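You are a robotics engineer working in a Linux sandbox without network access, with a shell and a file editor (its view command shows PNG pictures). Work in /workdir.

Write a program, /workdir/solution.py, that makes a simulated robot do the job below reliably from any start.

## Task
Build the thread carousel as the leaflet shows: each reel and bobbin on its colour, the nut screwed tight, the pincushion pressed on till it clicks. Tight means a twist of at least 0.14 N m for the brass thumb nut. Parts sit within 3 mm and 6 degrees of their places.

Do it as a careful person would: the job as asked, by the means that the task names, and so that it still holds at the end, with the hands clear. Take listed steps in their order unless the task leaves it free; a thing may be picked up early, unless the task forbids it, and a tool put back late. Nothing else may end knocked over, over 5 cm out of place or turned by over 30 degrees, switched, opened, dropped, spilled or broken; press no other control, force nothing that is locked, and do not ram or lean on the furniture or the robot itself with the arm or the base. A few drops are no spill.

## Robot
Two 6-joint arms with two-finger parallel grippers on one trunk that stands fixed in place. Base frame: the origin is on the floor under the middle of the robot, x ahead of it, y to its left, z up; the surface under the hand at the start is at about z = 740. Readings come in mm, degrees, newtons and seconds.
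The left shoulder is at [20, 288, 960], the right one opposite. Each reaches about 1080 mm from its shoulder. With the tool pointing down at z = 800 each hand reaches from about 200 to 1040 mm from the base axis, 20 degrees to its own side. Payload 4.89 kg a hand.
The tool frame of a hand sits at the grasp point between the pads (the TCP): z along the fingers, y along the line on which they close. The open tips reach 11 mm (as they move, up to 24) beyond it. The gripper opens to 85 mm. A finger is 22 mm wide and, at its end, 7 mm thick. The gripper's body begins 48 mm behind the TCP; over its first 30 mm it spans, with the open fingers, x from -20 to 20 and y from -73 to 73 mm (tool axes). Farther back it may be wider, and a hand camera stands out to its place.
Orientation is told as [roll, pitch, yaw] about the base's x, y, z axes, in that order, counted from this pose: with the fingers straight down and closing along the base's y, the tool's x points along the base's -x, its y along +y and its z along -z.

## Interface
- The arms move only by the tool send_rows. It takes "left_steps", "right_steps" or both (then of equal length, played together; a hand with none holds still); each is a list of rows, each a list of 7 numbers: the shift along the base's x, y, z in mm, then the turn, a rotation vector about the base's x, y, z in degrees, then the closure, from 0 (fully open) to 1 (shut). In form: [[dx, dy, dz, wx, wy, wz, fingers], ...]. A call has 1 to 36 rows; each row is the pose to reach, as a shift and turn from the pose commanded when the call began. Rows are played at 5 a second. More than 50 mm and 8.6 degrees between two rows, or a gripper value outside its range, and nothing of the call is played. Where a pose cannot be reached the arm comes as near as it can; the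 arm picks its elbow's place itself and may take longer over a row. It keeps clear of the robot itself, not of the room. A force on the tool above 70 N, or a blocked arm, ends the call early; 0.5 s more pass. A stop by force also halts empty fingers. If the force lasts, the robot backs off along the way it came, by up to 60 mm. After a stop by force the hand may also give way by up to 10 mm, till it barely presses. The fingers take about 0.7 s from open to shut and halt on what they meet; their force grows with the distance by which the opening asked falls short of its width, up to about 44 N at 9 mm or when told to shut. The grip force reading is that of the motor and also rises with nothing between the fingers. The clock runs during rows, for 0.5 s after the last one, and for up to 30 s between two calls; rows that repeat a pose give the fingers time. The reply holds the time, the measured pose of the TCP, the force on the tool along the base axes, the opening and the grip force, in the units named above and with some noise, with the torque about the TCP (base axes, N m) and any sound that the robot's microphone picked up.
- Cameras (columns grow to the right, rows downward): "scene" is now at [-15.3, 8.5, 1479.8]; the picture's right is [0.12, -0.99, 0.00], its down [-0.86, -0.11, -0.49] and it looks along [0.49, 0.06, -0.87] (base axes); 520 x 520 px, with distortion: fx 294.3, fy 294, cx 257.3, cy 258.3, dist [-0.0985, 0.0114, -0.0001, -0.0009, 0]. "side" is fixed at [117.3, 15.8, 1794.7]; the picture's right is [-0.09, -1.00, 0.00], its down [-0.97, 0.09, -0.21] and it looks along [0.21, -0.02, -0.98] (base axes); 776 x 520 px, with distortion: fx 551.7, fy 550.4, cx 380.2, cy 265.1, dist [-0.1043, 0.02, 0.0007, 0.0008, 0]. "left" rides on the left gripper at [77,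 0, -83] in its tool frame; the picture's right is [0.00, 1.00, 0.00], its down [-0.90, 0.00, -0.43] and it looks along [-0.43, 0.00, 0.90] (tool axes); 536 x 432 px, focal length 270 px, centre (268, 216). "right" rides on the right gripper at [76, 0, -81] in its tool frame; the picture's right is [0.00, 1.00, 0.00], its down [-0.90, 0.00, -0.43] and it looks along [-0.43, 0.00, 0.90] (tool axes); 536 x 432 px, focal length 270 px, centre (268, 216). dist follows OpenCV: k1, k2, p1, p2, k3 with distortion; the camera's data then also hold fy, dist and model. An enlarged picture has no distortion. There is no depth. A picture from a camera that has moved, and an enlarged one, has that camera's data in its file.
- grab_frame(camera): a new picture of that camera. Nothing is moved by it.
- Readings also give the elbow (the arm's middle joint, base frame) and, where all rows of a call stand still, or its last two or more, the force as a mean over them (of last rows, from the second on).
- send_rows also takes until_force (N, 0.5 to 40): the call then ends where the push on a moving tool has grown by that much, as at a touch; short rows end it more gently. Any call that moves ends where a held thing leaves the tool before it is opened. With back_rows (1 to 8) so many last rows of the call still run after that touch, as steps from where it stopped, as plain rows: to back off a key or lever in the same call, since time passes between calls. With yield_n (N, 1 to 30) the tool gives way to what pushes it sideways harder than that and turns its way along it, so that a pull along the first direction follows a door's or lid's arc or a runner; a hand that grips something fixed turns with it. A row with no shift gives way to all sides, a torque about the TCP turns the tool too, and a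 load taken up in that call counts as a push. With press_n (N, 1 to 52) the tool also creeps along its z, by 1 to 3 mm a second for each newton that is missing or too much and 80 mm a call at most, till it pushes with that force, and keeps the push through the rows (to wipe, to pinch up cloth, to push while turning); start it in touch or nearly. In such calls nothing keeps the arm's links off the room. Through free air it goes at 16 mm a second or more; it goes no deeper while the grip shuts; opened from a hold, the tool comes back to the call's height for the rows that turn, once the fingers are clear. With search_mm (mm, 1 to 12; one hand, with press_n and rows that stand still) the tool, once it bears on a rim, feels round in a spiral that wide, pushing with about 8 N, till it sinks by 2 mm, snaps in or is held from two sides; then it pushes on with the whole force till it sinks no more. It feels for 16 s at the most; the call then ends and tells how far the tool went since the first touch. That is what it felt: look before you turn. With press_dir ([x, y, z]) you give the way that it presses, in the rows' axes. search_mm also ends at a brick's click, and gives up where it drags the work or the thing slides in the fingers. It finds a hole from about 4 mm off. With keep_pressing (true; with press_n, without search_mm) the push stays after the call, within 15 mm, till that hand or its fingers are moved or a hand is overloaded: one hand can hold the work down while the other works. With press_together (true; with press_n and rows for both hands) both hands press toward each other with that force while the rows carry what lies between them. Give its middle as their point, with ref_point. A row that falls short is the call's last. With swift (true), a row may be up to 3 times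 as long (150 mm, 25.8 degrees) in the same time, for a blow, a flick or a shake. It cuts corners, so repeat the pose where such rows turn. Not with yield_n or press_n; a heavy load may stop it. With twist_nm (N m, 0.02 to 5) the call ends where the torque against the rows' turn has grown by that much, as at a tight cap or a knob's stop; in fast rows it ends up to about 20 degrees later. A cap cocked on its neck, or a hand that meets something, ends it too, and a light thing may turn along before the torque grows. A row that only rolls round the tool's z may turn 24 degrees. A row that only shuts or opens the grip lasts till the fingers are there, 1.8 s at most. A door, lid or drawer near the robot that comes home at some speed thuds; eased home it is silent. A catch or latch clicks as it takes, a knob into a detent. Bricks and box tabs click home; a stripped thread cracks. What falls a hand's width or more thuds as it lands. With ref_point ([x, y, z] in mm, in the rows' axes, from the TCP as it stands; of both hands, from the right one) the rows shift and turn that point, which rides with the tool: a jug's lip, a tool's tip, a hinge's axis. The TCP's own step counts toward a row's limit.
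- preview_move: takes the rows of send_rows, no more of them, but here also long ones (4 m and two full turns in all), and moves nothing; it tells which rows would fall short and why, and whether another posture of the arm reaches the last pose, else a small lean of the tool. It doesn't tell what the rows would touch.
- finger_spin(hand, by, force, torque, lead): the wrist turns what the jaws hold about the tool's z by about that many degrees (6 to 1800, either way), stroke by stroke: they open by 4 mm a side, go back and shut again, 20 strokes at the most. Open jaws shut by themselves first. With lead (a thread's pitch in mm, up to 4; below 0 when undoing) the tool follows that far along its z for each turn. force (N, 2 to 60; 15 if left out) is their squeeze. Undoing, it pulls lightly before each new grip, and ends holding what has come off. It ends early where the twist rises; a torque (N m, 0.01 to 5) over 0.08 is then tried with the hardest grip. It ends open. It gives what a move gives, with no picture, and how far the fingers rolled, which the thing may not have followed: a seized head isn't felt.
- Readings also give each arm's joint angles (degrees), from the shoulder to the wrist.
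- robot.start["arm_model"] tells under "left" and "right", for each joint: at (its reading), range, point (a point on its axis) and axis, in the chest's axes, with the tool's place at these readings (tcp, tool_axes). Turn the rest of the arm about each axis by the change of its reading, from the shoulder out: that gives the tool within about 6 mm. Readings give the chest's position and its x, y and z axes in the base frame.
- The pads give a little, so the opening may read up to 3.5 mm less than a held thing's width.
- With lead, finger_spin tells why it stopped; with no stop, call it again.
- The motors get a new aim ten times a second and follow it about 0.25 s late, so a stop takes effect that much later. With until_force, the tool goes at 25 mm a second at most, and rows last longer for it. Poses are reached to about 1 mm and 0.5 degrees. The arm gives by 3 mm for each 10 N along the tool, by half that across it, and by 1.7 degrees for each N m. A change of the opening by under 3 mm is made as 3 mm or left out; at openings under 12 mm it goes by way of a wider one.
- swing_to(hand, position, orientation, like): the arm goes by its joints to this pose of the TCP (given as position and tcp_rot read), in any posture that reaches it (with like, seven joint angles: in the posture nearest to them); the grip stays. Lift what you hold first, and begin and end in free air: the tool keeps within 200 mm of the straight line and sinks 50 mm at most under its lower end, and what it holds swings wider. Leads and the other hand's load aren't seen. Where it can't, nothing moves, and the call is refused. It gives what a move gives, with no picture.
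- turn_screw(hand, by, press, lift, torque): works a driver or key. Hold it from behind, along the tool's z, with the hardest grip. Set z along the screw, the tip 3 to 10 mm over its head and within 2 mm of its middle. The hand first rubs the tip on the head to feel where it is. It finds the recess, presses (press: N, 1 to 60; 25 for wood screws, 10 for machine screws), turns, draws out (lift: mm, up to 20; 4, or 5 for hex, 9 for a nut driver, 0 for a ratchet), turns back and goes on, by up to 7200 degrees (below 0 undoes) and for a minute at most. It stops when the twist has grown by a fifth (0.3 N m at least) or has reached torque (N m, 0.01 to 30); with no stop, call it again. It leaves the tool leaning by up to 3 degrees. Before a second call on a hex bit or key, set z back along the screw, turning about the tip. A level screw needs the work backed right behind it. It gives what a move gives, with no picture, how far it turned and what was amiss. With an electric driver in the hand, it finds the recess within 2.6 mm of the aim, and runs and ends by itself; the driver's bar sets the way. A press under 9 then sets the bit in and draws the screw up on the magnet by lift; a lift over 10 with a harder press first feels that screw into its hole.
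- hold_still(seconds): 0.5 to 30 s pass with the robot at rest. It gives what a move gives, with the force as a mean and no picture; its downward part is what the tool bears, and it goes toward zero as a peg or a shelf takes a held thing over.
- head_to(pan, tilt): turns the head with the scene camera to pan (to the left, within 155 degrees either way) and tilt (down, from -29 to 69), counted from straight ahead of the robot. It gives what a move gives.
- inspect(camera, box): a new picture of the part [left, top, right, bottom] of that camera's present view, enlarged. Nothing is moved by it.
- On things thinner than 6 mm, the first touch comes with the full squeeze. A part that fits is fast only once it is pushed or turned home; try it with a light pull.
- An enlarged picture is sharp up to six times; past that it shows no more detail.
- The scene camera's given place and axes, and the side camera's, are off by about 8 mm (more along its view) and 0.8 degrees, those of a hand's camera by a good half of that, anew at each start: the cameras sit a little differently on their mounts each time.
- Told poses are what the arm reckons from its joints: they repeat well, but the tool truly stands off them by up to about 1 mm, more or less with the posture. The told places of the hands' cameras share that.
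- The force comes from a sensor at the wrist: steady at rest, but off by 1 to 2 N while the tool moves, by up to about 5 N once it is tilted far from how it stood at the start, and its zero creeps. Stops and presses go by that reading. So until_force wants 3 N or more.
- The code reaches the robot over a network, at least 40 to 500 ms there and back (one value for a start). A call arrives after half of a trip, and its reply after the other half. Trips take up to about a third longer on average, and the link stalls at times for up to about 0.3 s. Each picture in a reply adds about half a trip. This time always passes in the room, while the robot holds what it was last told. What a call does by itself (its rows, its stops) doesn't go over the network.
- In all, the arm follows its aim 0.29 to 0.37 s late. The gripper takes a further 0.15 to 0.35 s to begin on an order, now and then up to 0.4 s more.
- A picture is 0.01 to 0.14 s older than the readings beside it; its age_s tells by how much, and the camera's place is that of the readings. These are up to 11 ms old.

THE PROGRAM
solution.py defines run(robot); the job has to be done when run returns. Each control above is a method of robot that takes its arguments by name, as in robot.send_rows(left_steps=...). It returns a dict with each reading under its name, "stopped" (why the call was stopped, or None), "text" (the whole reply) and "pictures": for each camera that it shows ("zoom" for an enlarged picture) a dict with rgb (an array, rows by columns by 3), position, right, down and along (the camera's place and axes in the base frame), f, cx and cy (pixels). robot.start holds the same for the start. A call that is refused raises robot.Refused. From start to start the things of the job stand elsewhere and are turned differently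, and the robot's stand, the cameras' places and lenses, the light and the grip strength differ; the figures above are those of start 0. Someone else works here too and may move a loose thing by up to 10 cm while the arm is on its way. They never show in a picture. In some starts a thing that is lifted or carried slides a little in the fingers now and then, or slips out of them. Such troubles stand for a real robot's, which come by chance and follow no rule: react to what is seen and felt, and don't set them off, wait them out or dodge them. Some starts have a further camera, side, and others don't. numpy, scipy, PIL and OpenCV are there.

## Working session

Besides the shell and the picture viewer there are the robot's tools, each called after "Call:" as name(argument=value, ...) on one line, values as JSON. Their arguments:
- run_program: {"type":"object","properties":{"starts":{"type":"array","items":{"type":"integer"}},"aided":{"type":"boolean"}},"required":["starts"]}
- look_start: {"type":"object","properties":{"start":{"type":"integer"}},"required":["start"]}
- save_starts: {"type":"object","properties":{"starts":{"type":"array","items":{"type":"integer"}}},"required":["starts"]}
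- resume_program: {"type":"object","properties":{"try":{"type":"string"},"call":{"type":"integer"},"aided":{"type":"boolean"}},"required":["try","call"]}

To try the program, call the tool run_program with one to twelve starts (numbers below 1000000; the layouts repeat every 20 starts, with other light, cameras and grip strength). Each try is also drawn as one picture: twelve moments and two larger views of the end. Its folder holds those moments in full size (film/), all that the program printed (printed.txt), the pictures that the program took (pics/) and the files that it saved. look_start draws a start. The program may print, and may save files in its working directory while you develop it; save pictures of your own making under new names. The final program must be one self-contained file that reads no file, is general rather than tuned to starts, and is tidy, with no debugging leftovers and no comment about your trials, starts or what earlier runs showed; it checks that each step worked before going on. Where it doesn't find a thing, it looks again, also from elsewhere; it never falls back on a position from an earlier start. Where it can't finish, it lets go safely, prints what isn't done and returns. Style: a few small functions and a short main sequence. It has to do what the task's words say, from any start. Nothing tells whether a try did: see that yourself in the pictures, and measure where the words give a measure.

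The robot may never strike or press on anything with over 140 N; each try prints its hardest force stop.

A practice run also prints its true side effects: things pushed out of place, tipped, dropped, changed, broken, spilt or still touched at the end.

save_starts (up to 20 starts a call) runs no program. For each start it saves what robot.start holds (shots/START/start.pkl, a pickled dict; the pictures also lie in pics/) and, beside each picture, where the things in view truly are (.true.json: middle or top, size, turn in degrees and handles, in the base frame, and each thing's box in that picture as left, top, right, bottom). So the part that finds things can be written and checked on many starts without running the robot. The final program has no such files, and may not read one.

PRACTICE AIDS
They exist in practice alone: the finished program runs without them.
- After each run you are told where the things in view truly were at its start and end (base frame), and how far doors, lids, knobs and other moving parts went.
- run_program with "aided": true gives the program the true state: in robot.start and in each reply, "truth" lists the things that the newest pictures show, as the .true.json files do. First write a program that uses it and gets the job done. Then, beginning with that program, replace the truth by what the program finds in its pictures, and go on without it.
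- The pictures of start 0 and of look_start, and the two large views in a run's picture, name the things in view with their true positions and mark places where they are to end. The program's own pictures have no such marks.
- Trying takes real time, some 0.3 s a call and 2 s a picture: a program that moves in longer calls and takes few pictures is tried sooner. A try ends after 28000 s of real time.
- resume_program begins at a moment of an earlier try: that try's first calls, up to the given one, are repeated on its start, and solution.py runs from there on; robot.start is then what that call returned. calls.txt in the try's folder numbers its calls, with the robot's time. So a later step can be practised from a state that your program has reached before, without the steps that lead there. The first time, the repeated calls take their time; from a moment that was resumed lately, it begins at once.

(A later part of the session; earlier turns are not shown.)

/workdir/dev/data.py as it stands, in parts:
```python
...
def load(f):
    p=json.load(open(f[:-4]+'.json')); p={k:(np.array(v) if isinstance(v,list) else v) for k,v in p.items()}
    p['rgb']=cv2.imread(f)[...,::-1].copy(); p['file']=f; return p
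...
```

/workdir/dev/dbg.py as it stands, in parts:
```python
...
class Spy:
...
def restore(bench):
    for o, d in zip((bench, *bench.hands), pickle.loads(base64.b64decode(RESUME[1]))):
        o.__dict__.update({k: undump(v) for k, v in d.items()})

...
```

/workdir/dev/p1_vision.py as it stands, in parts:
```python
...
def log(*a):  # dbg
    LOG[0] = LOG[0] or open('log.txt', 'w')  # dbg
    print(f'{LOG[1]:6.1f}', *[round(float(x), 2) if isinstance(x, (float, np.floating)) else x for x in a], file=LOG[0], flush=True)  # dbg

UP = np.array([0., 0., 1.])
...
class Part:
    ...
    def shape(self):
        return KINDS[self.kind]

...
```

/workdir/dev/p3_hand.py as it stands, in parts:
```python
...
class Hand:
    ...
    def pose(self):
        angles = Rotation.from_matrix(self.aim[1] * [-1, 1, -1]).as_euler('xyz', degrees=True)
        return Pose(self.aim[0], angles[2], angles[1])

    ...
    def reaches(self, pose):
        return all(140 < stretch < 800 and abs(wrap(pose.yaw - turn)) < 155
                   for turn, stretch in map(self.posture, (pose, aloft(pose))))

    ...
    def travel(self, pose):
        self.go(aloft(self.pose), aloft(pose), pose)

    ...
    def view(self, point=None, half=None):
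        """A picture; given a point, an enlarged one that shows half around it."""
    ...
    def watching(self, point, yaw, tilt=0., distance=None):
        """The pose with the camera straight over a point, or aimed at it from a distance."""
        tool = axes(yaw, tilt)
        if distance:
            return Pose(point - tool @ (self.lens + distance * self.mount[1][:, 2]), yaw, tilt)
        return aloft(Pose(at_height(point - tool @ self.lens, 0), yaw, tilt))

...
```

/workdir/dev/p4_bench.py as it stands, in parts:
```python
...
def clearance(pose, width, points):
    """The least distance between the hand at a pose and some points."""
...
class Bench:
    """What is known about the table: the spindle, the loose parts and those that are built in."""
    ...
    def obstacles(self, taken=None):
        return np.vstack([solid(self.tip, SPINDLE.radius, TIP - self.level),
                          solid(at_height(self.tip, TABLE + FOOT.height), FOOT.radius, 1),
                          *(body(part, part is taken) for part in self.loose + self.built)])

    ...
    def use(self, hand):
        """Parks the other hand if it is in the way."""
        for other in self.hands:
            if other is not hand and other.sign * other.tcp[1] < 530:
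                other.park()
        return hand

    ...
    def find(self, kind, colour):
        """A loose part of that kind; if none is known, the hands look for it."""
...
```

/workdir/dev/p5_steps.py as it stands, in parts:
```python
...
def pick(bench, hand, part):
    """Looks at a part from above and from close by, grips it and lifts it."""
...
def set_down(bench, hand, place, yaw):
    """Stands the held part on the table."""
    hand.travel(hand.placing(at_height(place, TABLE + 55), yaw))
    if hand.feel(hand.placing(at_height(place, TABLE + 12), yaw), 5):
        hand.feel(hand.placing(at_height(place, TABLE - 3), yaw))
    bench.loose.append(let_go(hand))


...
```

```bash
cd /workdir && cat dev/p4_bench.py dev/p5_steps.py dev/dbg.py dev/build.py
```

```text
from p3_hand import *  # dbg


# ---------------------------------------------------------------- the bench

YAWS = np.arange(-180, 180, 10.)
SURVEY = ((0, 13.5, -20), (75, -12.5, 0), (0, 0, 90), (-75, -12.5, 0))     # yaw, tilt, aim ahead


def solid(top, radius, height):
    """Points on the wall and the top of an upright cylinder."""
    rings = [(radius, depth) for depth in np.arange(0, height, 9)] + [(r, 0) for r in np.arange(0, radius, 8)]
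    return np.vstack([top - depth * UP + r * heading(np.linspace(0, 360, int(2 * r) + 2)[1:])
                      for r, depth in rings])


def body(part, held=False):
    """Points on a part; with held, without the place where it is gripped."""
    pieces = [np.zeros((0, 3)) if held else solid(part.top, part.shape.radius, part.shape.height)]
    if part.kind in DISCS:
        disc, patches = DISCS[part.kind], np.array([part.patch(colour) for colour in COLOURS])
        pieces += [solid(patch + disc.peg * UP, 2.2, disc.peg) for patch in patches]
        pieces += [] if held else [solid(patches.mean(0), disc.radius, 1)]
    return np.vstack(pieces)


def gripper(width):
    """One half of the hand as boxes in the tool's axes: (low corners, high corners, rounding)."""
    y, z = width / 2, fingertips(width)
    boxes = np.array([[-11, y, z - 38, 11, y + 7.5, z, 0],
                      [-8, y, z - 38, 8, y + 14, z - 5, 0],
                      [-8, y, z - 38, 8, y + 22, z - 18, 0],
                      [-20, 9, -48, 20, y + 20, z - 32, 0],
                      [-10, y, -48, 10, 70, z - 45, 0],
                      [-20, -73, -78, 20, 73, -48, 0],
                      [0, 0, -290, 0, 0, -70, 38],
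                      [-57, -22, -120, -30, 22, -80, 0],
                      [30, -14, -116, 99, 14, -80, 0]])
    return boxes[:, :3], boxes[:, 3:6], boxes[:, 6]


def clearance(pose, width, points):
    """The least distance between the hand at a pose and some points."""
    local = (points[apart(points, pose.at) < 115 + 3 * abs(pose.tilt)] - pose.at) @ axes(pose.yaw, pose.tilt)
    local[:, 1] = abs(local[:, 1])
    low, high, rounding = gripper(width)
    out = np.maximum(low - local[:, None], local[:, None] - high)
    return np.maximum(out[..., 2], np.where(rounding, np.hypot(out[..., 0], out[..., 1]) - rounding,
                                            np.maximum(out[..., 0], out[..., 1]))).min(initial=99)


class Bench:
    """What is known about the table: the spindle, the loose parts and those that are built in."""

    def __init__(self, robot):
        self.robot = robot
        self.hands = [Hand(robot, side) for side in ('left', 'right')]
        self.tip = None     # the spindle's tip
        self.home = None    # where the foot stood at first; the trays and the leaflet stand around it
        self.loose, self.built = [], []
        self.bumps = []     # poses at which the hand touched something unseen

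    @property
    def level(self):
        """The height up to which the spindle is filled."""
        return TABLE + FOOT.height + sum(part.shape.height for part in self.built if not part.colour)

    def turntable(self):
        """The uppermost turntable on the spindle."""
        return next((part for part in self.built[::-1] if part.kind in DISCS), None)

    def shift_carousel(self, tip):
        for part in self.built:
            part.top = part.top + at_height(tip - self.tip, 0)
        self.tip = at_height(tip, TIP)

    def obstacles(self, taken=None):
        return np.vstack([solid(self.tip, SPINDLE.radius, TIP - self.level),
                          solid(at_height(self.tip, TABLE + FOOT.height), FOOT.radius, 1),
                          *(body(part, part is taken) for part in self.loose + self.built)])

    def leaflet_gap(self, pose, width):
        """How far the hand stays in front of the leaflet, which leans back behind the parts."""
        low, high, rounding = gripper(width)
        corners = np.vstack([np.where(pick, low, high) * [1, side, 1] for pick in np.ndindex(2, 2, 2)
                             for side in (-1, 1)]) @ axes(pose.yaw, pose.tilt).T + pose.at
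        front = max([self.home[0] + 190] + [part.top[0] + part.spread + 8 for part in self.loose])
        gaps = front + .3 * (corners[:, 2] - TABLE) - corners[:, 0] - np.tile(rounding, 16)
        return gaps[(abs(corners[:, 1] - self.home[1]) < 230) & (corners[:, 2] < TABLE + 280)].min(initial=99)

    def choose(self, hand, options, width, taken=None):
        """Of several (cost, poses), the poses that the hand reaches with the most room; or None."""
        points, ranked = self.obstacles(taken), []
        for cost, poses in options:
            if all(map(hand.reaches, poses)):
                room = min(clearance(pose, width, points) for pose in poses)
                cost += .012 * abs(hand.unwound(poses[0]) - hand.unwound(hand.pose))
                cost += sum(20 * np.cos(np.radians(bump.yaw - poses[0].yaw)) ** 8
                            for bump in self.bumps if apart(bump.at, poses[0].at) < 25)
                if room > .5:
                    gap = min(self.leaflet_gap(pose, width) for pose in poses)
                    ranked.append((cost - min(room, 7) - min(gap, 25) / 2, poses))
                    ranked[-1] += (cost, room, gap)  # dbg
        if ranked: log('   choose', len(ranked), *min(ranked, key=lambda r: r[0])[2:], min(ranked, key=lambda r: r[0])[1][0])  # dbg
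        return min(ranked, key=lambda option: option[0])[1] if ranked else None

    def use(self, hand):
        """Parks the other hand if it is in the way."""
        for other in self.hands:
            if other is not hand and other.sign * other.tcp[1] < 530:
                other.park()
        return hand

    def look_down(self, hand, point, half=None):
        """A picture from straight over a point."""
        poses = self.choose(hand, [(abs(tilt), [hand.watching(point, yaw, tilt)])
                                   for yaw in YAWS for tilt in (0, -20)], hand.width)
        if not poses:
            raise Trouble(f'the {hand.side} hand cannot look down on {point[:2].round()}')
        self.use(hand).travel(poses[0])
        return hand.view(point if half else None, half)

    def survey(self, hand, ahead=0, aside=275):
        """Looks at a stretch of the table from four sides and notes the parts on it."""
        centre, views = at_height(self.home + [ahead, aside * hand.sign, 0], TABLE), []
        hand.width = 85.2
        for yaw, tilt, aim in SURVEY:
            pose = aloft(hand.watching(centre + [aim, 0, 0], yaw, tilt, 360))
            self.use(hand).move(aloft(hand.pose), pose)
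            views.insert(0, hand.view())
        seen = [sightings(view, centre) for view in views]
        if not hand.checked:
            hand.fix, hand.checked = calibrate(views, seen, hand.tcp, hand.tool), True
        found = [part for part in find_parts(views, seen) if apart(part.top, self.tip) > FOOT.radius]
        self.loose = found + [part for part in self.loose if np.abs(part.top - centre).max() > 170
                              and all(apart(part.top, new.top) > 18 for new in found)]
        for kind in ('reel', 'bobbin'):
            done = [part.colour for part in self.built if part.kind == kind]
            name_colours([part for part in self.loose if part.kind == kind],
                         [colour for colour in COLOURS if colour not in done])
        for p in found: log('   part', p.kind, p.colour, p.top, int(np.angle(p.tint, deg=1)), abs(p.tint), p.yaw, np.array(p.note))  # dbg

    def find_carousel(self):
        """Looks down on the carousel to tell where it stands and how its upper turntable is turned."""
        hand, table = min(self.hands, key=lambda hand: hand.posture(Pose(self.tip, 0, 0))[1]), self.turntable()
        radius = DISCS[table.kind].radius if table else FOOT.radius
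        height = table.patch('red')[2] if table else TABLE + FOOT.height
        for _ in range(3):
            view = self.look_down(hand, self.tip)
            found = [top for score, top in spot(view, Shape(radius, 0, 0, [radius]), at_height(self.tip, height), 125)
                     if score > .25 and all(apart(top, part.top) > radius for part in self.loose)]
            log('   carousel', found)  # dbg
            if not found:
                break
            off = apart(found[0], self.tip)
            self.shift_carousel(found[0])
            if off < 35:
                if table:
                    table.yaw = wheel([view], table.kind, table.top)[0]
                return
        raise Trouble('the carousel is not to be seen')

    def get_bearings(self):
        """Finds the foot and the parts, and checks the hands' cameras on them."""
        self.home = find_foot(View(self.robot.start['pictures']['scene']))
        for hand in self.hands:
            hand.move(Pose(at_height(hand.tcp, 1100), 0, 0))
            hand.park()
        for pan, tilt in ((0, 55), (0, 40), (20, 50), (-20, 50)):
            if self.home is None:
                self.robot.head_to(pan=pan, tilt=tilt)
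                self.home = find_foot(View(self.robot.grab_frame(camera='scene')['pictures']['scene']))
        if self.home is None:
            raise Trouble('the foot is not to be seen')
        self.tip = at_height(self.home, TIP)
        for hand in self.hands[::-1]:
            self.survey(hand)
        self.find_carousel()
        self.home = self.tip

    def find(self, kind, colour):
        """A loose part of that kind; if none is known, the hands look for it."""
        left, right = self.hands
        first, second = (right, left) if colour or kind in ('nut', 'pincushion') else (left, right)
        for where in (None, (first,), (first, -90, 40), (second,), (first, -110, 400), (first, 110, 330)):
            if where:
                self.survey(*where)
            for part in self.loose:
                if (part.kind, part.colour) == (kind, colour):
                    return part
        raise Trouble(f'it is not to be seen')
from p4_bench import *  # dbg


# ---------------------------------------------------------------- picking

def grasp(part, yaw, tilt, shift=0.):
    """The pose that grips a part, with the pads shifted sideways by shift."""
    shape, sin, cos = part.shape, np.sin(np.radians(tilt)), np.cos(np.radians(tilt))
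    tips = fingertips(2 * shape.radius)
    at = part.top - axes(yaw, tilt) @ [shift - 12 * sin, 0, tips - 3 * abs(sin)]
    return Pose(at_height(at, part.top[2] - shape.depth + tips * cos + 11 * abs(sin)), yaw, tilt)


def opening(part):
    return 2 * part.shape.radius + 8


def rim_cost(view, part):
    """A function that tells how much edge, such as a tray's rim, lies under the fingers at a grasp."""
    rim = at_height(part.top, TABLE + 13)
    if view is None or part.top[2] - part.shape.depth > rim[2] + 2 or part.kind in DISCS:
        return lambda yaw, shift: 0
    image, points = view.plan(rim, 45, .75)
    edges = np.hypot(*edge_field(image, 5)) * (apart(points, rim) > part.shape.radius + 2)

    def cost(yaw, shift):
        x, y, _ = np.moveaxis((points - rim) @ axes(yaw), -1, 0)
        under = (abs(x + shift) < 12.5) & (abs(abs(y) - part.shape.radius - 7) < 7)
        return 60 * edges[under].mean()
    return cost


def plan_grasp(bench, hand, part, view=None):
    """The best (yaw, tilt, shift) to grip a part with, or None. What sits low on the spindle is
    taken at a slant, so that the spindle passes by the hand."""
    low = bench.level < TABLE + 40
    tilts = {52: 0, 0: 30, 20: 33} if low else {0: 0, 20: 4, -20: 6}
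    rim, options = rim_cost(view, part), {}
    for yaw in YAWS:
        for tilt, cost in tilts.items():
            for shift in (0, -4, 4) if view and tilt == 0 and part.kind not in DISCS else (0,):
                options[yaw, tilt, shift] = cost + abs(shift) / 4 + rim(yaw, shift), [grasp(part, yaw, tilt, shift)]
    best = bench.choose(hand, options.values(), opening(part), part)
    return next((key for key, (_, poses) in options.items() if poses is best), None)


def pick(bench, hand, part):
    """Looks at a part from above and from close by, grips it and lifts it."""
    shape, hand.width = part.shape, opening(part)
    view = bench.look_down(hand, part.top, part.spread + 45)
    top = locate(view, shape, part.top, 12, rise=.3)
    if top is not None:
        part.top = top
        plan = plan_grasp(bench, hand, part, view)
        if not plan:
            raise Trouble('there is no room to grip it')
        hand.travel(shifted(grasp(part, *plan), (shape.depth + 22) * UP))
        top = locate(hand.view(part.top - shape.height / 3 * UP, part.spread + 14), shape, part.top, 6, rise=1.5)
    if top is None:
        bench.loose.remove(part)
        raise Trouble('it is no longer where it was')
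    part.top = top
    pose = grasp(part, *plan)
    if not (hand.feel(shifted(pose, (shape.depth + 3) * UP), 5) and hand.feel(pose, 2.5)):
        if hand.tcp[2] - pose.at[2] > shape.depth - 3:
            bench.bumps.append(pose)
            raise Trouble('the hand touched something on its way down')
        hand.move(shifted(hand.pose, UP))
    hand.grip(2 * shape.radius - 11)
    bench.loose.remove(part)
    hand.part, hand.hold = part, Fit(hand.tool.T @ (part.top - hand.tcp), hand.tool.T @ UP, 1)
    hand.taken = hand.pose
    if hand.holding():
        hand.move(shifted(hand.pose, 12 * UP), step=6)
        hand.go(aloft(hand.pose))
    hand.check_hold()


def let_go(hand):
    """Opens the fingers a little and draws the hand straight up; gives the part that it held."""
    part, hand.part = hand.part, None
    part.top = hand.tcp + hand.tool @ hand.hold.top
    part.yaw += hand.pose.yaw - hand.taken.yaw
    hand.grip(opening(part))
    hand.move(shifted(hand.pose, (part.shape.depth + 4) * UP), step=8)
    hand.go(aloft(hand.pose))
    return part


def set_down(bench, hand, place, yaw):
    """Stands the held part on the table."""
    hand.travel(hand.placing(at_height(place, TABLE + 55), yaw))
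    if hand.feel(hand.placing(at_height(place, TABLE + 12), yaw), 5):
        hand.feel(hand.placing(at_height(place, TABLE - 3), yaw))
    bench.loose.append(let_go(hand))


# ---------------------------------------------------------------- fitting

def find_tip(hand, bench, lookouts):
    """Measures the spindle's tip from two sides."""
    views, sights = [], []
    for pose in lookouts:
        hand.go(pose)
        views.append(hand.view(bench.tip - 4 * UP, 20))
        found = spot(views[-1], SPINDLE, bench.tip, 10)
        log('   tip', [(round(float(s), 2), p - bench.tip) for s, p in found[:2]])  # dbg
        if not found or found[0][0] < .33:
            raise Trouble('the spindle is no longer where it was')
        sights.append((views[-1], views[-1].project(found[0][1])))
    fit = refine(views, SPINDLE, triangulate(sights))
    log('   tip fit', fit.top, fit.top - bench.tip, fit.support)  # dbg
    if abs(fit.top[2] - TIP) > 5:
        raise Trouble('the views of the spindle disagree')
    bench.shift_carousel(fit.top)
    return fit.top


def thread(hand, tip, yaw):
    """Brings the held part's hole over the tip of a peg or of the spindle."""
    for _ in range(3):
        hand.go(hand.placing(tip + 12 * UP, yaw))
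        hand.check_hold()
        hand.move(hand.placing(tip + 4 * UP, yaw), step=5)
        if hand.feel(hand.placing(tip - 5 * UP, yaw), 1.2, 3):
            return
        log('MISSED')  # dbg
    raise Trouble('its hole does not go over the tip')


def lower(hand, bottom, yaw):
    """Lowers the held part till it rests; tells how far over bottom that is."""
    if hand.feel(hand.placing(bottom + 5 * UP, yaw), 5, 5):
        hand.feel(hand.placing(bottom - 3 * UP, yaw))
    return hand.tcp[2] - hand.placing(bottom, yaw).at[2]


def onto_spindle(bench, hand):
    """Brings the held part over the spindle's tip: gives that tip and the hand's yaw."""
    options = []
    for yaw in YAWS:
        pose = hand.placing(bench.tip + 20 * UP, yaw)
        ahead = (hand.part.spread + 8 + max(pose.tilt, 0) / 2.5) * heading(yaw)
        if hand.reaches(hand.placing(at_height(bench.tip, bench.level), yaw)):
            options.append((0, [pose, *(shifted(pose, ahead + side * heading(yaw + 90)) for side in (-52, 52))]))
    poses = bench.choose(hand, options, opening(hand.part))
    if not poses:
        return None
    hand.travel(poses[1])
    tip = find_tip(hand, bench, poses[1:])
    hand.go(hand.placing(tip + 20 * UP, poses[0].yaw))
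    return tip, poses[0].yaw


def stack(bench, hand):
    """Slides the held part down the spindle, as far as the hand can follow it."""
    tip, yaw = onto_spindle(bench, hand)
    thread(hand, tip, yaw)
    seat, points = at_height(tip, bench.level), bench.obstacles()
    points = points[points[:, 2] > bench.level + 3]
    short = next(rise for rise in range(0, 160, 2)
                 if clearance(hand.placing(seat + rise * UP, yaw), opening(hand.part), points) > 3)
    log('   short', short)  # dbg
    if short:
        hand.feel(hand.placing(seat + short * UP, yaw), 4, 5)
    else:
        gap = lower(hand, seat, yaw)
        log('   seated', gap)  # dbg
    part = let_go(hand)
    part.top = seat + part.shape.height * UP
    top = locate(hand.view(part.top, part.spread + 20), part.shape, part.top, 6)
    return part


def peg(bench, hand):
    """Sets the held reel or bobbin on the peg of its colour."""
    table, colour = bench.turntable(), hand.part.colour
    disc, patch = DISCS[table.kind], table.patch(colour)

    def poses(yaw):
        seat = hand.placing(patch, yaw)
        return [seat, shifted(seat, 48 * UP + 1.3 * max(seat.tilt, 0) * heading(yaw))]

    seat, hover = bench.choose(hand, [(0, poses(yaw)) for yaw in YAWS], opening(hand.part))
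    hand.travel(aloft(hover))
    patch = locate(hand.view(patch, 45), disc.patch, patch, 14, rise=.3)
    if patch is None:
        raise Trouble('its peg is no longer where it was')
    hand.go(poses(seat.yaw)[1])
    patch = locate(hand.view(patch, disc.patch.radius + 8), disc.patch, patch, 5, rise=1.5)
    if patch is None:
        raise Trouble('its peg is no longer where it was')
    table.yaw = bearing(patch - bench.tip) - 60 * COLOURS.index(colour)
    thread(hand, patch + disc.peg * UP, seat.yaw)
    gap = lower(hand, patch, seat.yaw)
    log('   seated', gap)  # dbg
    part = let_go(hand)
    top = locate(hand.view(part.top, part.spread + 20), part.shape, part.top, 6)
    return part


STEPS = [('ring', None), ('large turntable', None), *(('reel', colour) for colour in COLOURS),
         ('spacer', None), ('ring', None), ('small turntable', None),
         *(('bobbin', colour) for colour in COLOURS), ('collar', None), ('nut', None), ('pincushion', None)]


def add(bench, kind, colour):
    part = bench.find(kind, colour)
    hand = bench.hands[int(part.top[1] < bench.home[1])]
    pick(bench, hand, part)
    bench.built.append((peg if colour else stack)(bench, hand))


def run(robot):
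    robot = Spy(robot)  # dbg
    bench = Bench(robot)
    if RESUME: restore(bench)  # dbg
    else:  # dbg
      bench.get_bearings()
    for kind, colour in STEPS[len(bench.built):18]:
        save(bench); log('STEP', kind, colour)  # dbg
        add(bench, kind, colour)
    save(bench)  # dbg
    for hand in bench.hands:
        hand.park()
import base64, re
class Spy:
    def __init__(s, robot):
        s.robot, s.start, s.n = robot, robot.start, RESUME[0] if RESUME else 0
        s.Refused = robot.Refused; s.truth = []
    def __getattr__(s, name):
        def f(**kw):
            r = getattr(s.robot, name)(**kw); s.n += 1
            LOG[1] = r.get('time', LOG[1])
            odd = [l for l in r['text'].split('\n') if not re.match(r'(left|right)_|time|chest|head pan', l) and l.strip() and 'changed by as much' not in l and 'joints allow' not in l]
            if name in ('inspect', 'grab_frame'):
                if 'truth' in r: s.truth.append((s.n, r['truth'])); pickle.dump(s.truth, open('truth.pkl', 'wb'))
            elif odd: log('TEXT', s.n, name, odd)
            return r
        return f
def dump(o):
    if isinstance(o, Part): return dict(P=dict(o.__dict__))
    if isinstance(o, Pose): return dict(Q=tuple(o))
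    if isinstance(o, Fit): return dict(F=tuple(o))
    if isinstance(o, list): return [dump(x) for x in o]
    return o
def undump(o):
    if isinstance(o, dict) and 'P' in o:
        p = Part(o['P']['kind'], o['P']['top']); p.__dict__.update(o['P']); return p
    if isinstance(o, dict) and 'Q' in o: return Pose(*o['Q'])
    if isinstance(o, dict) and 'F' in o: return Fit(*o['F'])
    if isinstance(o, list): return [undump(x) for x in o]
    return o
def save(bench):
    n = bench.robot.n; log('SAVE', n)
    pickle.dump([{k: dump(v) for k, v in o.__dict__.items() if k not in ('robot', 'hands')} for o in (bench, *bench.hands)], open(f'state_{n}.pkl', 'wb')) if not [h.__dict__.__setitem__('reading', {k: v for k, v in h.reading.items() if k != 'pictures'}) for h in bench.hands] is None else 0
def restore(bench):
    for o, d in zip((bench, *bench.hands), pickle.loads(base64.b64decode(RESUME[1]))):
        o.__dict__.update({k: undump(v) for k, v in d.items()})

def keep(hand, p, told):
    import os
    os.makedirs('v', exist_ok=True); n = hand.robot.n; log('   pic', n)
    cv2.imwrite(f'v/{n:04d}.png', np.asarray(p['rgb'])[..., ::-1])
    pickle.dump(dict(f=p['f'], cx=p['cx'], cy=p['cy'], told=told, fix=hand.fix, tcp=hand.tcp, tool=hand.tool, side=hand.side, hold=hand.hold and tuple(hand.hold), kind=hand.part and hand.part.kind), open(f'v/{n:04d}.pkl', 'wb'))
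"""build.py dev [RUN CALL] | final"""
import sys,re,glob,base64,os
os.chdir('/workdir/dev')
src=''.join(''.join(l for l in open(f) if not re.match(r'from p\d_',l)) for f in sorted(glob.glob('p[0-9]_*.py')))
if sys.argv[1]=='final':
    src=''.join(l for l in src.splitlines(True) if not l.rstrip().endswith('# dbg'))
    src=re.sub(r'\n{4,}','\n\n\n',src)
else:
    res=None
    if len(sys.argv)>3:
        d=glob.glob(f'/workdir/runs/{sys.argv[2]}')[0]
        res=(int(sys.argv[3]),base64.b64encode(open(f'{d}/state_{sys.argv[3]}.pkl','rb').read()).decode())
        src=src.replace("view = View(robot.start['pictures'][side])","view = View(dict(rgb=np.zeros((432,536,3)),f=270.5,cx=268,cy=216,position=[0,0,0],right=[1,0,0],down=[0,1,0],along=[0,0,1]))")
    src+=f'\n\nRESUME = {res!r}\n'+open('dbg.py').read()
    if len(sys.argv)>4: src+=open(sys.argv[4]).read()
compile(src,'s','exec'); open('/workdir/solution.py','w').write(src); print(len(src.splitlines()),'lines')
```

```bash
cd /workdir/dev && cat vm.py data.py mont.py; sed -n '/STEP spacer/,$p' ../runs/009_start0/log.txt | cut -c1-220; python3 vm.py 009_start0 3 500 225-246
```

```text
"""vm.py RUN cols width lo-hi ..."""
import sys,glob,os; from mont import mont
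run=glob.glob('/workdir/runs/'+sys.argv[1])[0]; fs=[]
for a in sys.argv[4:]:
    lo,hi=(a.split('-')+[a])[:2]
    fs+=[f for f in sorted(glob.glob(run+'/v/*.png')) if int(lo)<=int(os.path.basename(f)[:-4])<=int(hi)]
w=int(sys.argv[3]); mont(fs,'/tmp/a.png',int(sys.argv[2]),w,w*432//536); print(len(fs))
import cv2,glob,json,os,numpy as np
def load(f):
    p=json.load(open(f[:-4]+'.json')); p={k:(np.array(v) if isinstance(v,list) else v) for k,v in p.items()}
    p['rgb']=cv2.imread(f)[...,::-1].copy(); p['file']=f; return p
def pics(run,cam='*'):
    d=glob.glob(f'/workdir/runs/{run}')[0]
    return sorted(glob.glob(d+f'/pics/*_{cam}.png'),key=lambda f:int(os.path.basename(f).split('_')[0]))
def vload(run,n):
    import pickle; from p1_vision import View
    d=glob.glob(f'/workdir/runs/{run}')[0]; p=pickle.load(open(f'{d}/v/{n:04d}.pkl','rb')); p['rgb']=cv2.imread(f'{d}/v/{n:04d}.png')[...,::-1]
    v=View(p,p['fix'],p['told']); v.meta=p; return v
import cv2,glob,sys,numpy as np,os
def mont(files,out,cols=3,w=536,h=432):
    ims=[]
    for f in files:
        im=cv2.imread(f) if isinstance(f,str) else f
        s=min(w/im.shape[1],h/im.shape[0]); im=cv2.resize(im,None,fx=s,fy=s,interpolation=cv2.INTER_AREA if s<1 else cv2.INTER_CUBIC)
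        c=np.zeros((h,w,3),np.uint8); c[:min(h,im.shape[0]),:min(w,im.shape[1])]=im[:h,:w]
        if isinstance(f,str): cv2.putText(c,os.path.basename(f)[:-4],(4,16),0,.5,(255,0,255),1)
        ims.append(c)
    while len(ims)%cols: ims.append(np.zeros((h,w,3),np.uint8))
    cv2.imwrite(out,np.vstack([np.hstack(ims[i:i+cols]) for i in range(0,len(ims),cols)]))
if __name__=='__main__':
    run=glob.glob(f'/workdir/runs/{int(sys.argv[1]):03d}_*')[0]
    cols=int(sys.argv[2]); w=int(sys.argv[3])
    fs=[]
    for a in sys.argv[4:]:
        lo,hi=(a.split('-')+[a])[:2]
        fs+=[f for f in sorted(glob.glob(run+'/pics/*.png'),key=lambda f:int(os.path.basename(f).split('_')[0])) if int(lo)<=int(os.path.basename(f).split('_')[0])<=int(hi)]
    mont(fs,'/tmp/a.png',cols,w,w*432//536); print(len(fs))
 373.7 STEP spacer None
 373.7    choose 63 0.0 99.0 99.0 Pose(at=array([513.72, 215.68, 980.  ]), yaw=np.float64(0.0), tilt=0)
 378.7   move right [ 430. -540. 1060.] 0 0 err [-0.4  0.4 -0.2] [-0.1 -0.1  0. ] F [ 0.7  0.7 -0.8] w 37.2 
 381.6   move left [513.72 215.68 980.  ] 0.0 0 err [-0.22  0.22  0.  ] [-0.2  0.1 -0.2] F [-0.2  1.2  0. ] w 28.7 
 381.6    pic 223
 381.6    spot 11 [(0.71, array([-0.15,  0.29,  0.  ])), (0.19, array([5.71, 3.61, 0.  ]))]
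 381.6    fit [432.74 214.67 779.7 ] [-0.18  0.25 -3.13] 0.68
 381.6    choose 131 0.24 9.05 99.0 Pose(at=array([432.74, 214.67, 791.77]), yaw=np.float64(20.0), tilt=0)
 384.9   move left [432.74 214.67 825.77] 20.0 0 err [-0.24 -0.07 -0.47] [ 0.   0.2 -0.1] F [-0.4  0.7  0.5] w 28.7 
 384.9    pic 225
 384.9    spot 11 [(0.44, array([3.23, 1.26, 0.  ])), (0.18, array([-5.05, -2.38,  0.  ]))]
 384.9    fit [434.79 215.73 780.49] [2.04 1.06 0.79] 0.48
 387.2   move left [434.79 215.73 807.55] 20.0 0 err [-0.19 -0.03  0.35] [ 0.   0.2 -0.1] F [-0.4  0.4  0.3] w 28.7 
 389.8   move left [434.79 215.73 792.55] 20.0 0 err [ 0.01 -0.33 -0.25] [ 0.   0.2 -0.1] F [0.  0.5 0.8] w 28.7 
 392.9   move left [434.81 215.61 804.48] 19.96 0.05 err [-0.01  0.09 -0.28] [ 0.    0.05 -0.06] F [-0.3  0.6 -0.9] w 21.9 
 394.9   move left [434.81 215.63 980.05] 19.95 0.06 err [-0.71  0.07 -0.35] [ 0.    0.14 -0.05] F [-0.4  0.1 -0.4] w 21.9 
 394.9    pic 231
 394.9    hold spacer 0.41 [ 0.7   0.04 10.09] moved [ 0.73 -0.32 -1.82] [ 0.91 -0.04  0.01] [-0.74 -0.31] 0.59
 394.9    choose 30 0.0 46.46 99.0 Pose(at=array([396.86, 100.09, 983.07]), yaw=np.float64(20.0), tilt=np.float64(1.005622014693211))
 397.5   move left [432.88  57.86 983.07] 20.0 1.01 err [-0.38 -0.16 -0.47] [ 0.1  -0.31 -0.1 ] F [-0.3  0.8  0.1] w 21.9 
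 397.5    pic 233
 397.5    tip [(0.59, array([ 0.45, -0.55,  0.  ])), (0.28, array([-3.45, -6.96,  0.  ]))]
 399.6   move left [397.31 155.59 983.07] 20.0 1.01 err [ 0.39  0.31 -0.17] [ 0.2  -0.01 -0.1 ] F [-0.5  0.3  0. ] w 21.9 
 399.6    pic 235
 399.6    tip [(0.72, array([0.52, 0.01, 0.  ])), (0.47, array([-0.34,  0.33,  0.  ]))]
 399.6    tip fit [396.79  99.76 912.38] [ 0.77 -0.09 -0.62] 0.8
 401.6   move left [397.64 100.   982.45] 20.0 1.01 err [-0.14  0.4   0.15] [-0.1   0.09 -0.1 ] F [-0.2  0.8 -0.6] w 21.9 
 402.9   move left [397.64 100.   974.45] 20.0 1.01 err [-0.14  0.4   0.25] [-0.2   0.09 -0.1 ] F [0.  0.9 0.4] w 21.9 
 402.9    pic 238
 402.9    hold spacer 0.47 [ 0.65  0.02 10.15] moved [-0.05 -0.01  0.06] [-0.02 -0.01 -0.  ] [0.06 0.18] 0.57
 404.8   move left [397.59  99.99 966.52] 20.0 0.98 err [-0.09  0.21  0.08] [-0.2   0.12 -0.1 ] F [-0.4  0.6  0.2] w 21.9 
 407.4   move left [397.59  99.99 957.52] 20.0 0.98 err [0.61 0.51 1.38] [-0.2   0.02 -0.1 ] F [0.4 0.5 0.4] w 21.9 STOP
 407.4 MISSED
 408.7   move left [397.59  99.99 974.52] 20.0 0.98 err [-0.49  0.31  0.38] [-0.2   0.12 -0.1 ] F [-0.3  0.7 -0.6] w 21.9 
 408.7    pic 242
 408.7    hold spacer 0.48 [ 0.62  0.04 10.21] moved [-0.04  0.01  0.06] [0.   0.01 0.  ] [0.05 0.19] 0.56
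 410.6   move left [397.55  99.97 966.58] 20.0 0.99 err [-0.45  0.43  0.12] [-0.2   0.11 -0.1 ] F [-0.2  0.6  0.3] w 21.9 
 413.2   move left [397.55  99.97 957.58] 20.0 0.99 err [ 0.35 -0.07  2.02] [-0.2   0.01 -0.1 ] F [0.7 0.8 0.4] w 21.9 STOP
 413.2 MISSED
 414.5   move left [397.55  99.97 974.58] 20.0 0.99 err [-0.45 -0.07  0.22] [-0.2   0.11 -0.1 ] F [-0.3  0.2 -0.5] w 21.9 
 414.5    pic 246
 414.5    hold spacer 0.48 [ 0.61  0.05 10.22] moved [-0.01  0.02  0.01] [-0.02  0.06 -0.  ] [0.05 0.25] 0.55
 416.5   move left [397.54  99.99 966.59] 20.0 0.97 err [-0.34 -0.09 -0.19] [-0.2   0.13 -0.1 ] F [-0.1  0.3  0.1] w 21.9 
 419.1   move left [397.54  99.99 957.59] 20.0 0.97 err [ 0.36 -0.39  1.81] [ 0.3  -0.07 -0.1 ] F [-0.2  0.5  0.8] w 21.9 STOP
 419.1 MISSED
7
```

View /tmp/a.png

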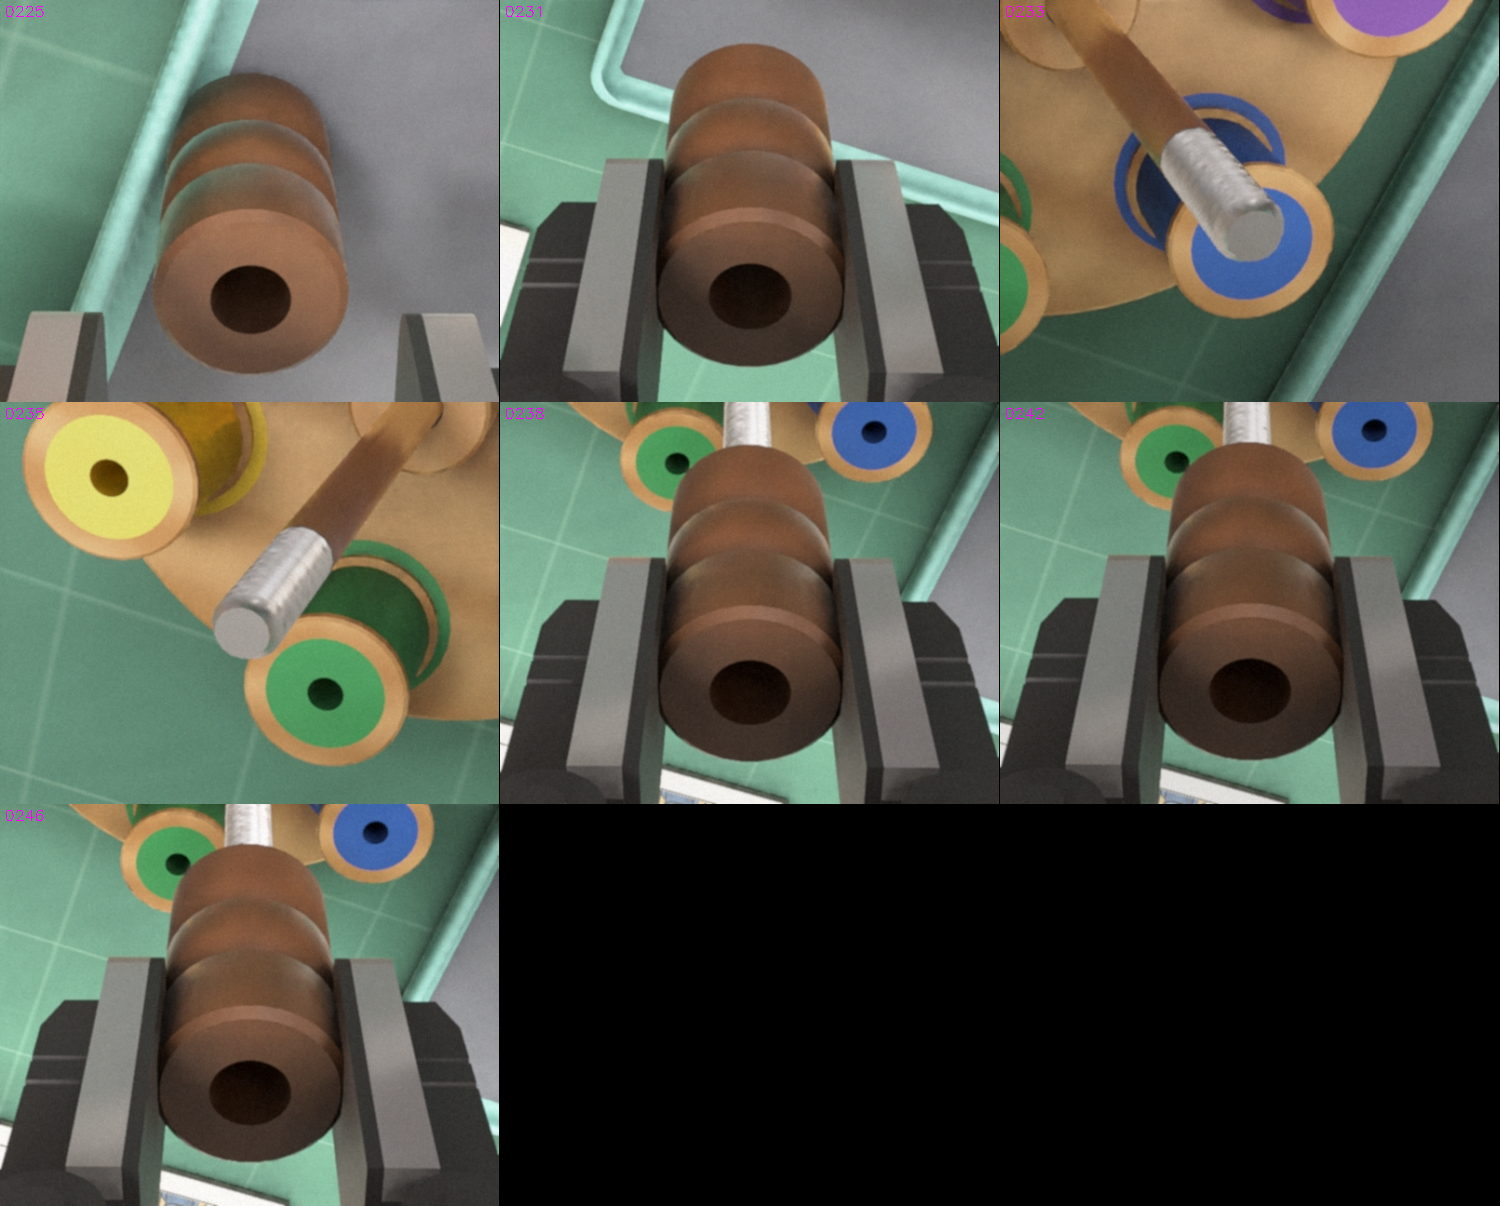

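```bash
cd /workdir/dev && python3 -c "
import json
t=json.load(open('../shots/0/pics/000_scene.true.json')) if False else None
import glob
f=glob.glob('../shots/0/pics/*true.json'); print(f)
t=json.load(open(f[0]))
for x in (t if isinstance(t,list) else t.get('things',t)): print(x)
" | cut -c1-250; grep -E "part |calib" ../runs/009_start0/log.txt | cut -c1-160; ls ../runs/009_start0 ../runs/008_start5 ../runs/007_start0
```

```text
['../shots/0/pics/000_side.true.json', '../shots/0/pics/000_scene.true.json', '../shots/0/pics/000_right.true.json', '../shots/0/pics/000_left.true.json']
{'name': 'carousel foot', 'centre': [396.0, 100.0, 826.0], 'size': [144.0, 144.0, 173.0], 'yaw': -10.0, 'tilt': 0, 'foot_top_z': [740.0, 913.0], 'box': [290, 204, 363, 276]}
{'name': 'white bearing ring', 'centre': [264.0, 225.0, 750.0], 'size': [30.0, 30.0, 10.0], 'yaw': 79.0, 'tilt': 0, 'foot_top_z': [745.0, 755.0], 'box': [259, 303, 274, 319]}
{'name': 'large turntable', 'centre': [451.0, 377.0, 763.0], 'size': [143.0, 143.0, 36.0], 'yaw': -90.0, 'tilt': 0, 'foot_top_z': [745.0, 781.0], 'box': [152, 190, 223, 260]}
{'name': 'long brown spacer', 'centre': [432.0, 215.0, 765.0], 'size': [22.0, 22.0, 40.0], 'yaw': 116.0, 'tilt': 0, 'foot_top_z': [745.0, 785.0], 'box': [259, 216, 273, 233]}
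{'name': 'white bearing ring', 'centre': [384.0, 232.0, 750.0], 'size': [30.0, 30.0, 10.0], 'yaw': -40.0, 'tilt': 0, 'foot_top_z': [745.0, 755.0], 'box': [252, 242, 268, 258]}
{'name': 'small turntable', 'centre': [295.0, 377.0, 758.0], 'size': [107.0, 107.0, 26.0], 'yaw': -90.0, 'tilt': 0, 'foot_top_z': [745.0, 771.0], 'box': [161, 274, 216, 329]}
{'name': 'black collar', 'centre': [573.0, 280.0, 746.0], 'size': [24.0, 24.0, 12.0], 'yaw': -118.0, 'tilt': 0, 'foot_top_z': [740.0, 752.0], 'box': [228, 158, 241, 171]}
{'name': 'red cotton reel', 'centre': [570.0, -150.0, 759.0], 'size': [29.0, 29.0, 38.0], 'yaw': 39.0, 'tilt': 0, 'foot_top_z': [740.0, 778.0], 'box': [435, 134, 452, 155]}
{'name': 'red plastic bobbin', 'centre': [312.0, -165.0, 751.0], 'size': [20.0, 20.0, 12.0], 'yaw': -10.0, 'tilt': 0, 'foot_top_z': [745.0, 757.0], 'box': [460, 263, 471, 275]}
{'name': 'orange cotton reel', 'centre': [409.0, -99.0, 764.0], 'size': [29.0, 29.0, 38.0], 'yaw': -2.0, 'tilt': 0, 'foot_top_z': [745.0, 783.0], 'box': [419, 211, 436, 232]}
{'name': 'orange plastic bobbin', 'centre': [306.0, -345.0, 746.0], 'size': [20.0, 20.0, 12.0], 'yaw': 6.0, 'tilt': 0, 'foot_top_z': [740.0, 752.0], 'box': [550, 258, 562, 270]}
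{'name': 'yellow cotton reel', 'centre': [486.0, -219.0, 764.0], 'size': [29.0, 29.0, 38.0], 'yaw': -90.0, 'tilt': 0, 'foot_top_z': [745.0, 783.0], 'box': [474, 169, 492, 190]}
{'name': 'yellow plastic bobbin', 'centre': [256.0, -80.0, 751.0], 'size': [20.0, 20.0, 12.0], 'yaw': -11.0, 'tilt': 0, 'foot_top_z': [745.0, 757.0], 'box': [419, 295, 431, 307]}
{'name': 'green cotton reel', 'centre': [422.0, -153.0, 764.0], 'size': [29.0, 29.0, 38.0], 'yaw': -90.0, 'tilt': 0, 'foot_top_z': [745.0, 783.0], 'box': [445, 203, 462, 224]}
{'name': 'green plastic bobbin', 'centre': [249.0, -257.0, 751.0], 'size': [20.0, 20.0, 12.0], 'yaw': 56.0, 'tilt': 0, 'foot_top_z': [745.0, 757.0], 'box': [511, 291, 523, 302]}
{'name': 'blue cotton reel', 'centre': [486.0, -153.0, 764.0], 'size': [29.0, 29.0, 38.0], 'yaw': -90.0, 'tilt': 0, 'foot_top_z': [745.0, 783.0], 'box': [441, 172, 459, 193]}
  22.1 calib [ -0.25   1.97 -12.37  -0.03  -0.57  -0.3 ] 23 0.17 [-0.03  0.03  0.06 -0.02]
  22.1    part bobbin blue [ 409.62 -342.65  753.46] -144 0.52 0.0 [  2.76   4.   199.75]
  22.1    part pincushion None [ 390.02 -267.83  773.82] -1 0.55 0.0 [  2.74   4.   177.57]
  22.1    part bobbin orange [ 306.33 -345.13  753.44] 28 0.58 0.0 [  2.58   4.   222.71]
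  22.1    part bobbin purple [322.15 -95.22 757.45] -86 0.37 0.0 [  2.58   4.   242.6 ]
  22.1    part reel green [ 421.63 -153.9   783.55] 124 0.38 0.0 [  2.54   4.   145.6 ]
  22.1    part nut None [483.52 -72.24 759.19] 44 0.57 0.0 [  2.52   4.   135.69]
  22.1    part bobbin red [ 312.21 -165.95  757.46] -2 0.61 0.0 [  2.51   4.   242.32]
  22.1    part reel yellow [ 485.36 -219.64  783.8 ] 50 0.66 0.0 [  2.48   4.   231.46]
  22.1    part reel blue [ 485.36 -153.89  783.36] -137 0.48 0.0 [  2.47   4.   168.25]
  22.1    part reel orange [ 408.73 -100.16  783.51] 25 0.57 0.0 [  2.42   4.   205.7 ]
  22.1    part reel purple [ 491.47 -290.59  783.96] -88 0.37 0.0 [  2.33   4.   161.31]
  22.1    part bobbin yellow [256.35 -81.21 757.42] 50 0.55 0.0 [  1.9    3.   249.07]
  22.1    part reel red [ 569.67 -151.11  778.05] 0 0.61 0.0 [  1.77   3.   200.77]
  22.1    part bobbin green [ 249.32 -257.68  757.89] 133 0.43 0.0 [  1.71   3.   232.59]
  42.4 calib [-2.25 -1.13 -4.    0.71 -0.1  -0.29] 22 0.13 [-0.03  0.04 -0.03  0.05]
  42.4    part large turntable None [452.01 377.1  770.75] 0 0 180.0 [1.72 0.31]
  42.4    part small turntable None [295.51 377.01 768.44] 0 0 180.0 [2.18 0.26]
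  42.4    part ring None [384.81 231.41 752.56] 37 0.04 0.0 [  2.77   4.   206.36]
  42.4    part ring None [264.26 224.3  752.41] 35 0.06 0.0 [  2.52   4.   172.65]
  42.4    part collar None [573.79 279.14 749.75] 142 0.17 0.0 [ 2.26  4.   66.32]
  42.4    part spacer None [432.93 214.42 782.83] 22 0.33 0.0 [  2.24   4.   106.71]
../runs/007_start0:
calls.txt
film
film.png
log.txt
pics
printed.txt
solution.py

../runs/008_start5:
calls.txt
film
film.png
log.txt
pics
printed.txt
solution.py
truth.pkl

../runs/009_start0:
calls.txt
film
film.png
log.txt
pics
printed.txt
solution.py
state_100.pkl
state_124.pkl
state_148.pkl
state_172.pkl
state_196.pkl
state_220.pkl
state_23.pkl
state_49.pkl
state_75.pkl
truth.pkl
v
```

```bash
cd /workdir/dev && grep -E "STEP|pic|fit|hold" ../runs/009_start0/log.txt | cut -c1-170 | sed -n '9,75p'
```

```text
  51.0    pic 23
  51.0 STEP ring None
  53.4    pic 25
  53.4    fit [384.83 231.11 755.45] [ 0.02 -0.3   2.89] 1.0
  58.9    pic 27
  58.9    fit [384.36 231.66 754.06] [-0.47  0.55 -1.4 ] 1.0
  68.8    pic 33
  68.8    hold ring 0.63 [-5.43  0.03 18.27] moved [-0.57  0.21  0.57] [-0.28  0.23 -0.36] [-0.51 -0.41] 0.79
  71.7    pic 35
  73.7    pic 37
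  73.7    tip fit [396.11  99.81 912.3 ] [-2.64  0.05 -0.7 ] 0.9
  77.0    pic 40
  77.0    hold ring 0.61 [-5.38  0.   18.17] moved [ 0.05 -0.03 -0.1 ] [-0.03 -0.28 -0.03] [-0.07  0.08] 0.75
  96.7    pic 49
  96.7    fit [396.64  99.93 768.71] [0.53 0.11 0.71] 0.65
  96.7 STEP large turntable None
  99.8    pic 51
  99.8    fit [451.9  376.39 773.65] [-0.11 -0.7   2.9 ] 0.87
 104.3    pic 53
 104.3    fit [451.74 376.87 772.16] [-0.16  0.48 -1.49] 0.65
 115.0    pic 59
 115.0    hold large turntable 0.58 [ 2.02  0.06 11.91] moved [ 0.11  0.28 -0.41] [-0.02 -0.05 -0.03] [-0.01 -0.04] 0.78
 119.2    pic 61
 121.4    pic 63
 121.4    tip fit [396.02  99.85 912.03] [-0.1   0.03 -0.97] 0.91
 124.9    pic 66
 124.9    hold large turntable 0.57 [ 1.95  0.04 12.  ] moved [-0.07 -0.02  0.08] [ 0.07 -0.01  0.1 ] [0.09 0.4 ] 0.78
 144.0    pic 75
 144.0 STEP reel red
 152.3    pic 78
 152.3    fit [ 570.4  -151.19  780.04] [ 0.73 -0.07  2.  ] 0.98
 156.4    pic 80
 156.4    fit [ 570.26 -150.08  779.16] [-0.15  1.11 -0.88] 0.76
 166.7    pic 86
 166.7    hold reel 0.57 [-0.08 -0.03  7.38] moved [-0.12  0.21  0.54] [ 0.41 -0.1   0.  ] [-0.1   0.41] 0.74
 170.1    pic 88
 170.1    fit [343.77 100.15 777.11] [-0.24  0.69  1.11] 0.99
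 172.3    pic 90
 172.3    fit [344.29 100.29 776.77] [ 0.52  0.13 -0.34] 0.75
 173.9    pic 92
 173.9    hold reel 0.62 [-0.13 -0.04  7.42] moved [-0.04 -0.01  0.04] [-0.02 -0.02 -0.  ] [-0.08  0.06] 0.72
 187.6    pic 100
 187.6    fit [344.5  100.46 816.38] [-0.12 -0.13  2.5 ] 0.71
 187.6 STEP reel orange
 190.8    pic 102
 190.8    fit [409.14 -99.99 785.81] [0.42 0.17 2.3 ] 0.95
 193.9    pic 104
 193.9    fit [408.56 -99.13 784.73] [-0.59  0.86 -1.08] 0.71
 204.4    pic 110
 204.4    hold reel 0.55 [ 0.06 -0.11  7.84] moved [-0.15  0.53  0.76] [ 0.5  -0.54  0.01] [-0.66  0.09] 0.71
 206.8    pic 112
 206.8    fit [369.79  54.95 778.08] [ 0.16 -0.09  2.08] 0.97
 208.9    pic 114
 208.9    fit [369.88  55.29 777.27] [ 0.08  0.34 -0.8 ] 0.78
 210.5    pic 116
 210.5    hold reel 0.61 [ 0.01 -0.09  7.88] moved [-0.05  0.02  0.04] [ 0.01  0.19 -0.  ] [-0.4  -0.25] 0.72
 224.2    pic 124
 224.2    fit [369.9   56.04 816.84] [0.1  0.54 3.82] 0.83
 224.2 STEP reel yellow
 227.6    pic 126
 227.6    fit [ 485.59 -219.99  787.08] [ 0.23 -0.35  3.28] 0.93
 230.8    pic 128
 230.8    fit [ 485.53 -218.66  785.13] [-0.06  1.33 -1.96] 0.69
 241.4    pic 134
 241.4    hold reel 0.52 [-0.16 -0.1   7.74] moved [-0.28  0.13  1.06] [ 0.69 -0.37  0.01] [-0.58  0.52] 0.73
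 244.4    pic 136
 244.4    fit [421.65  54.75 778.48] [-0.05  0.12  2.48] 0.98
```

```bash
cd /workdir/dev && cat > x1.py <<'EOF'

def run(robot):
    robot = Spy(robot)
    bench = Bench(robot)
    restore(bench)
    for kind, colour in (('bobbin','red'),('nut',None),('pincushion',None),('collar',None),('spacer',None),('small turntable',None)):
        log('STEP', kind)
        part = bench.find(kind, colour)
        hand = bench.use(bench.hands[int(part.top[1] < bench.home[1])])
        bench.built = [Part('spacer', np.array([*bench.tip[:2], 798.]))]
        for yaw, tilt, d in ((0,-28,150),(90*-hand.sign,-28,150), (0,10,200)):
            try:
                hand.width = 85.2
                p = hand.watching(part.top, yaw, tilt, d + 2*part.spread + 40)
                if clearance(p, 85.2, bench.obstacles()) > 8 and hand.reaches(p):
                    hand.travel(p); hand.view(part.top - part.shape.height/2*UP, part.spread+14)
            except Trouble as e: log('TROUBLE', e)
        place = part.top.copy()
        try:
            pick(bench, hand, part)
        except Trouble as e: log('TROUBLE', e)
        if hand.part:
            set_down(bench, hand, place, hand.pose.yaw)
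EOF
python3 build.py dev '009_start0' 23 x1.py; sed -n 1,30p ../runs/009_start0/calls.txt | cut -c1-150
```

```text
1114 lines
1 1.4 s send_rows
2 4.7 s send_rows
3 6.4 s send_rows
4 8.4 s send_rows
5 11.3 s send_rows
6 11.5 s grab_frame
7 14.9 s send_rows
8 15.1 s grab_frame
9 18.5 s send_rows
10 18.7 s grab_frame
11 22.1 s send_rows
12 22.4 s grab_frame
13 29.5 s send_rows
14 31.5 s send_rows
15 31.8 s grab_frame
16 35.2 s send_rows
17 35.4 s grab_frame
18 38.8 s send_rows
19 39.0 s grab_frame
20 42.4 s send_rows
21 42.6 s grab_frame
22 51.0 s send_rows
23 51.2 s grab_frame
24 53.4 s send_rows
25 53.7 s inspect
26 58.9 s send_rows
27 59.1 s inspect
28 61.4 s send_rows
29 63.4 s send_rows
30 64.9 s send_rows
```

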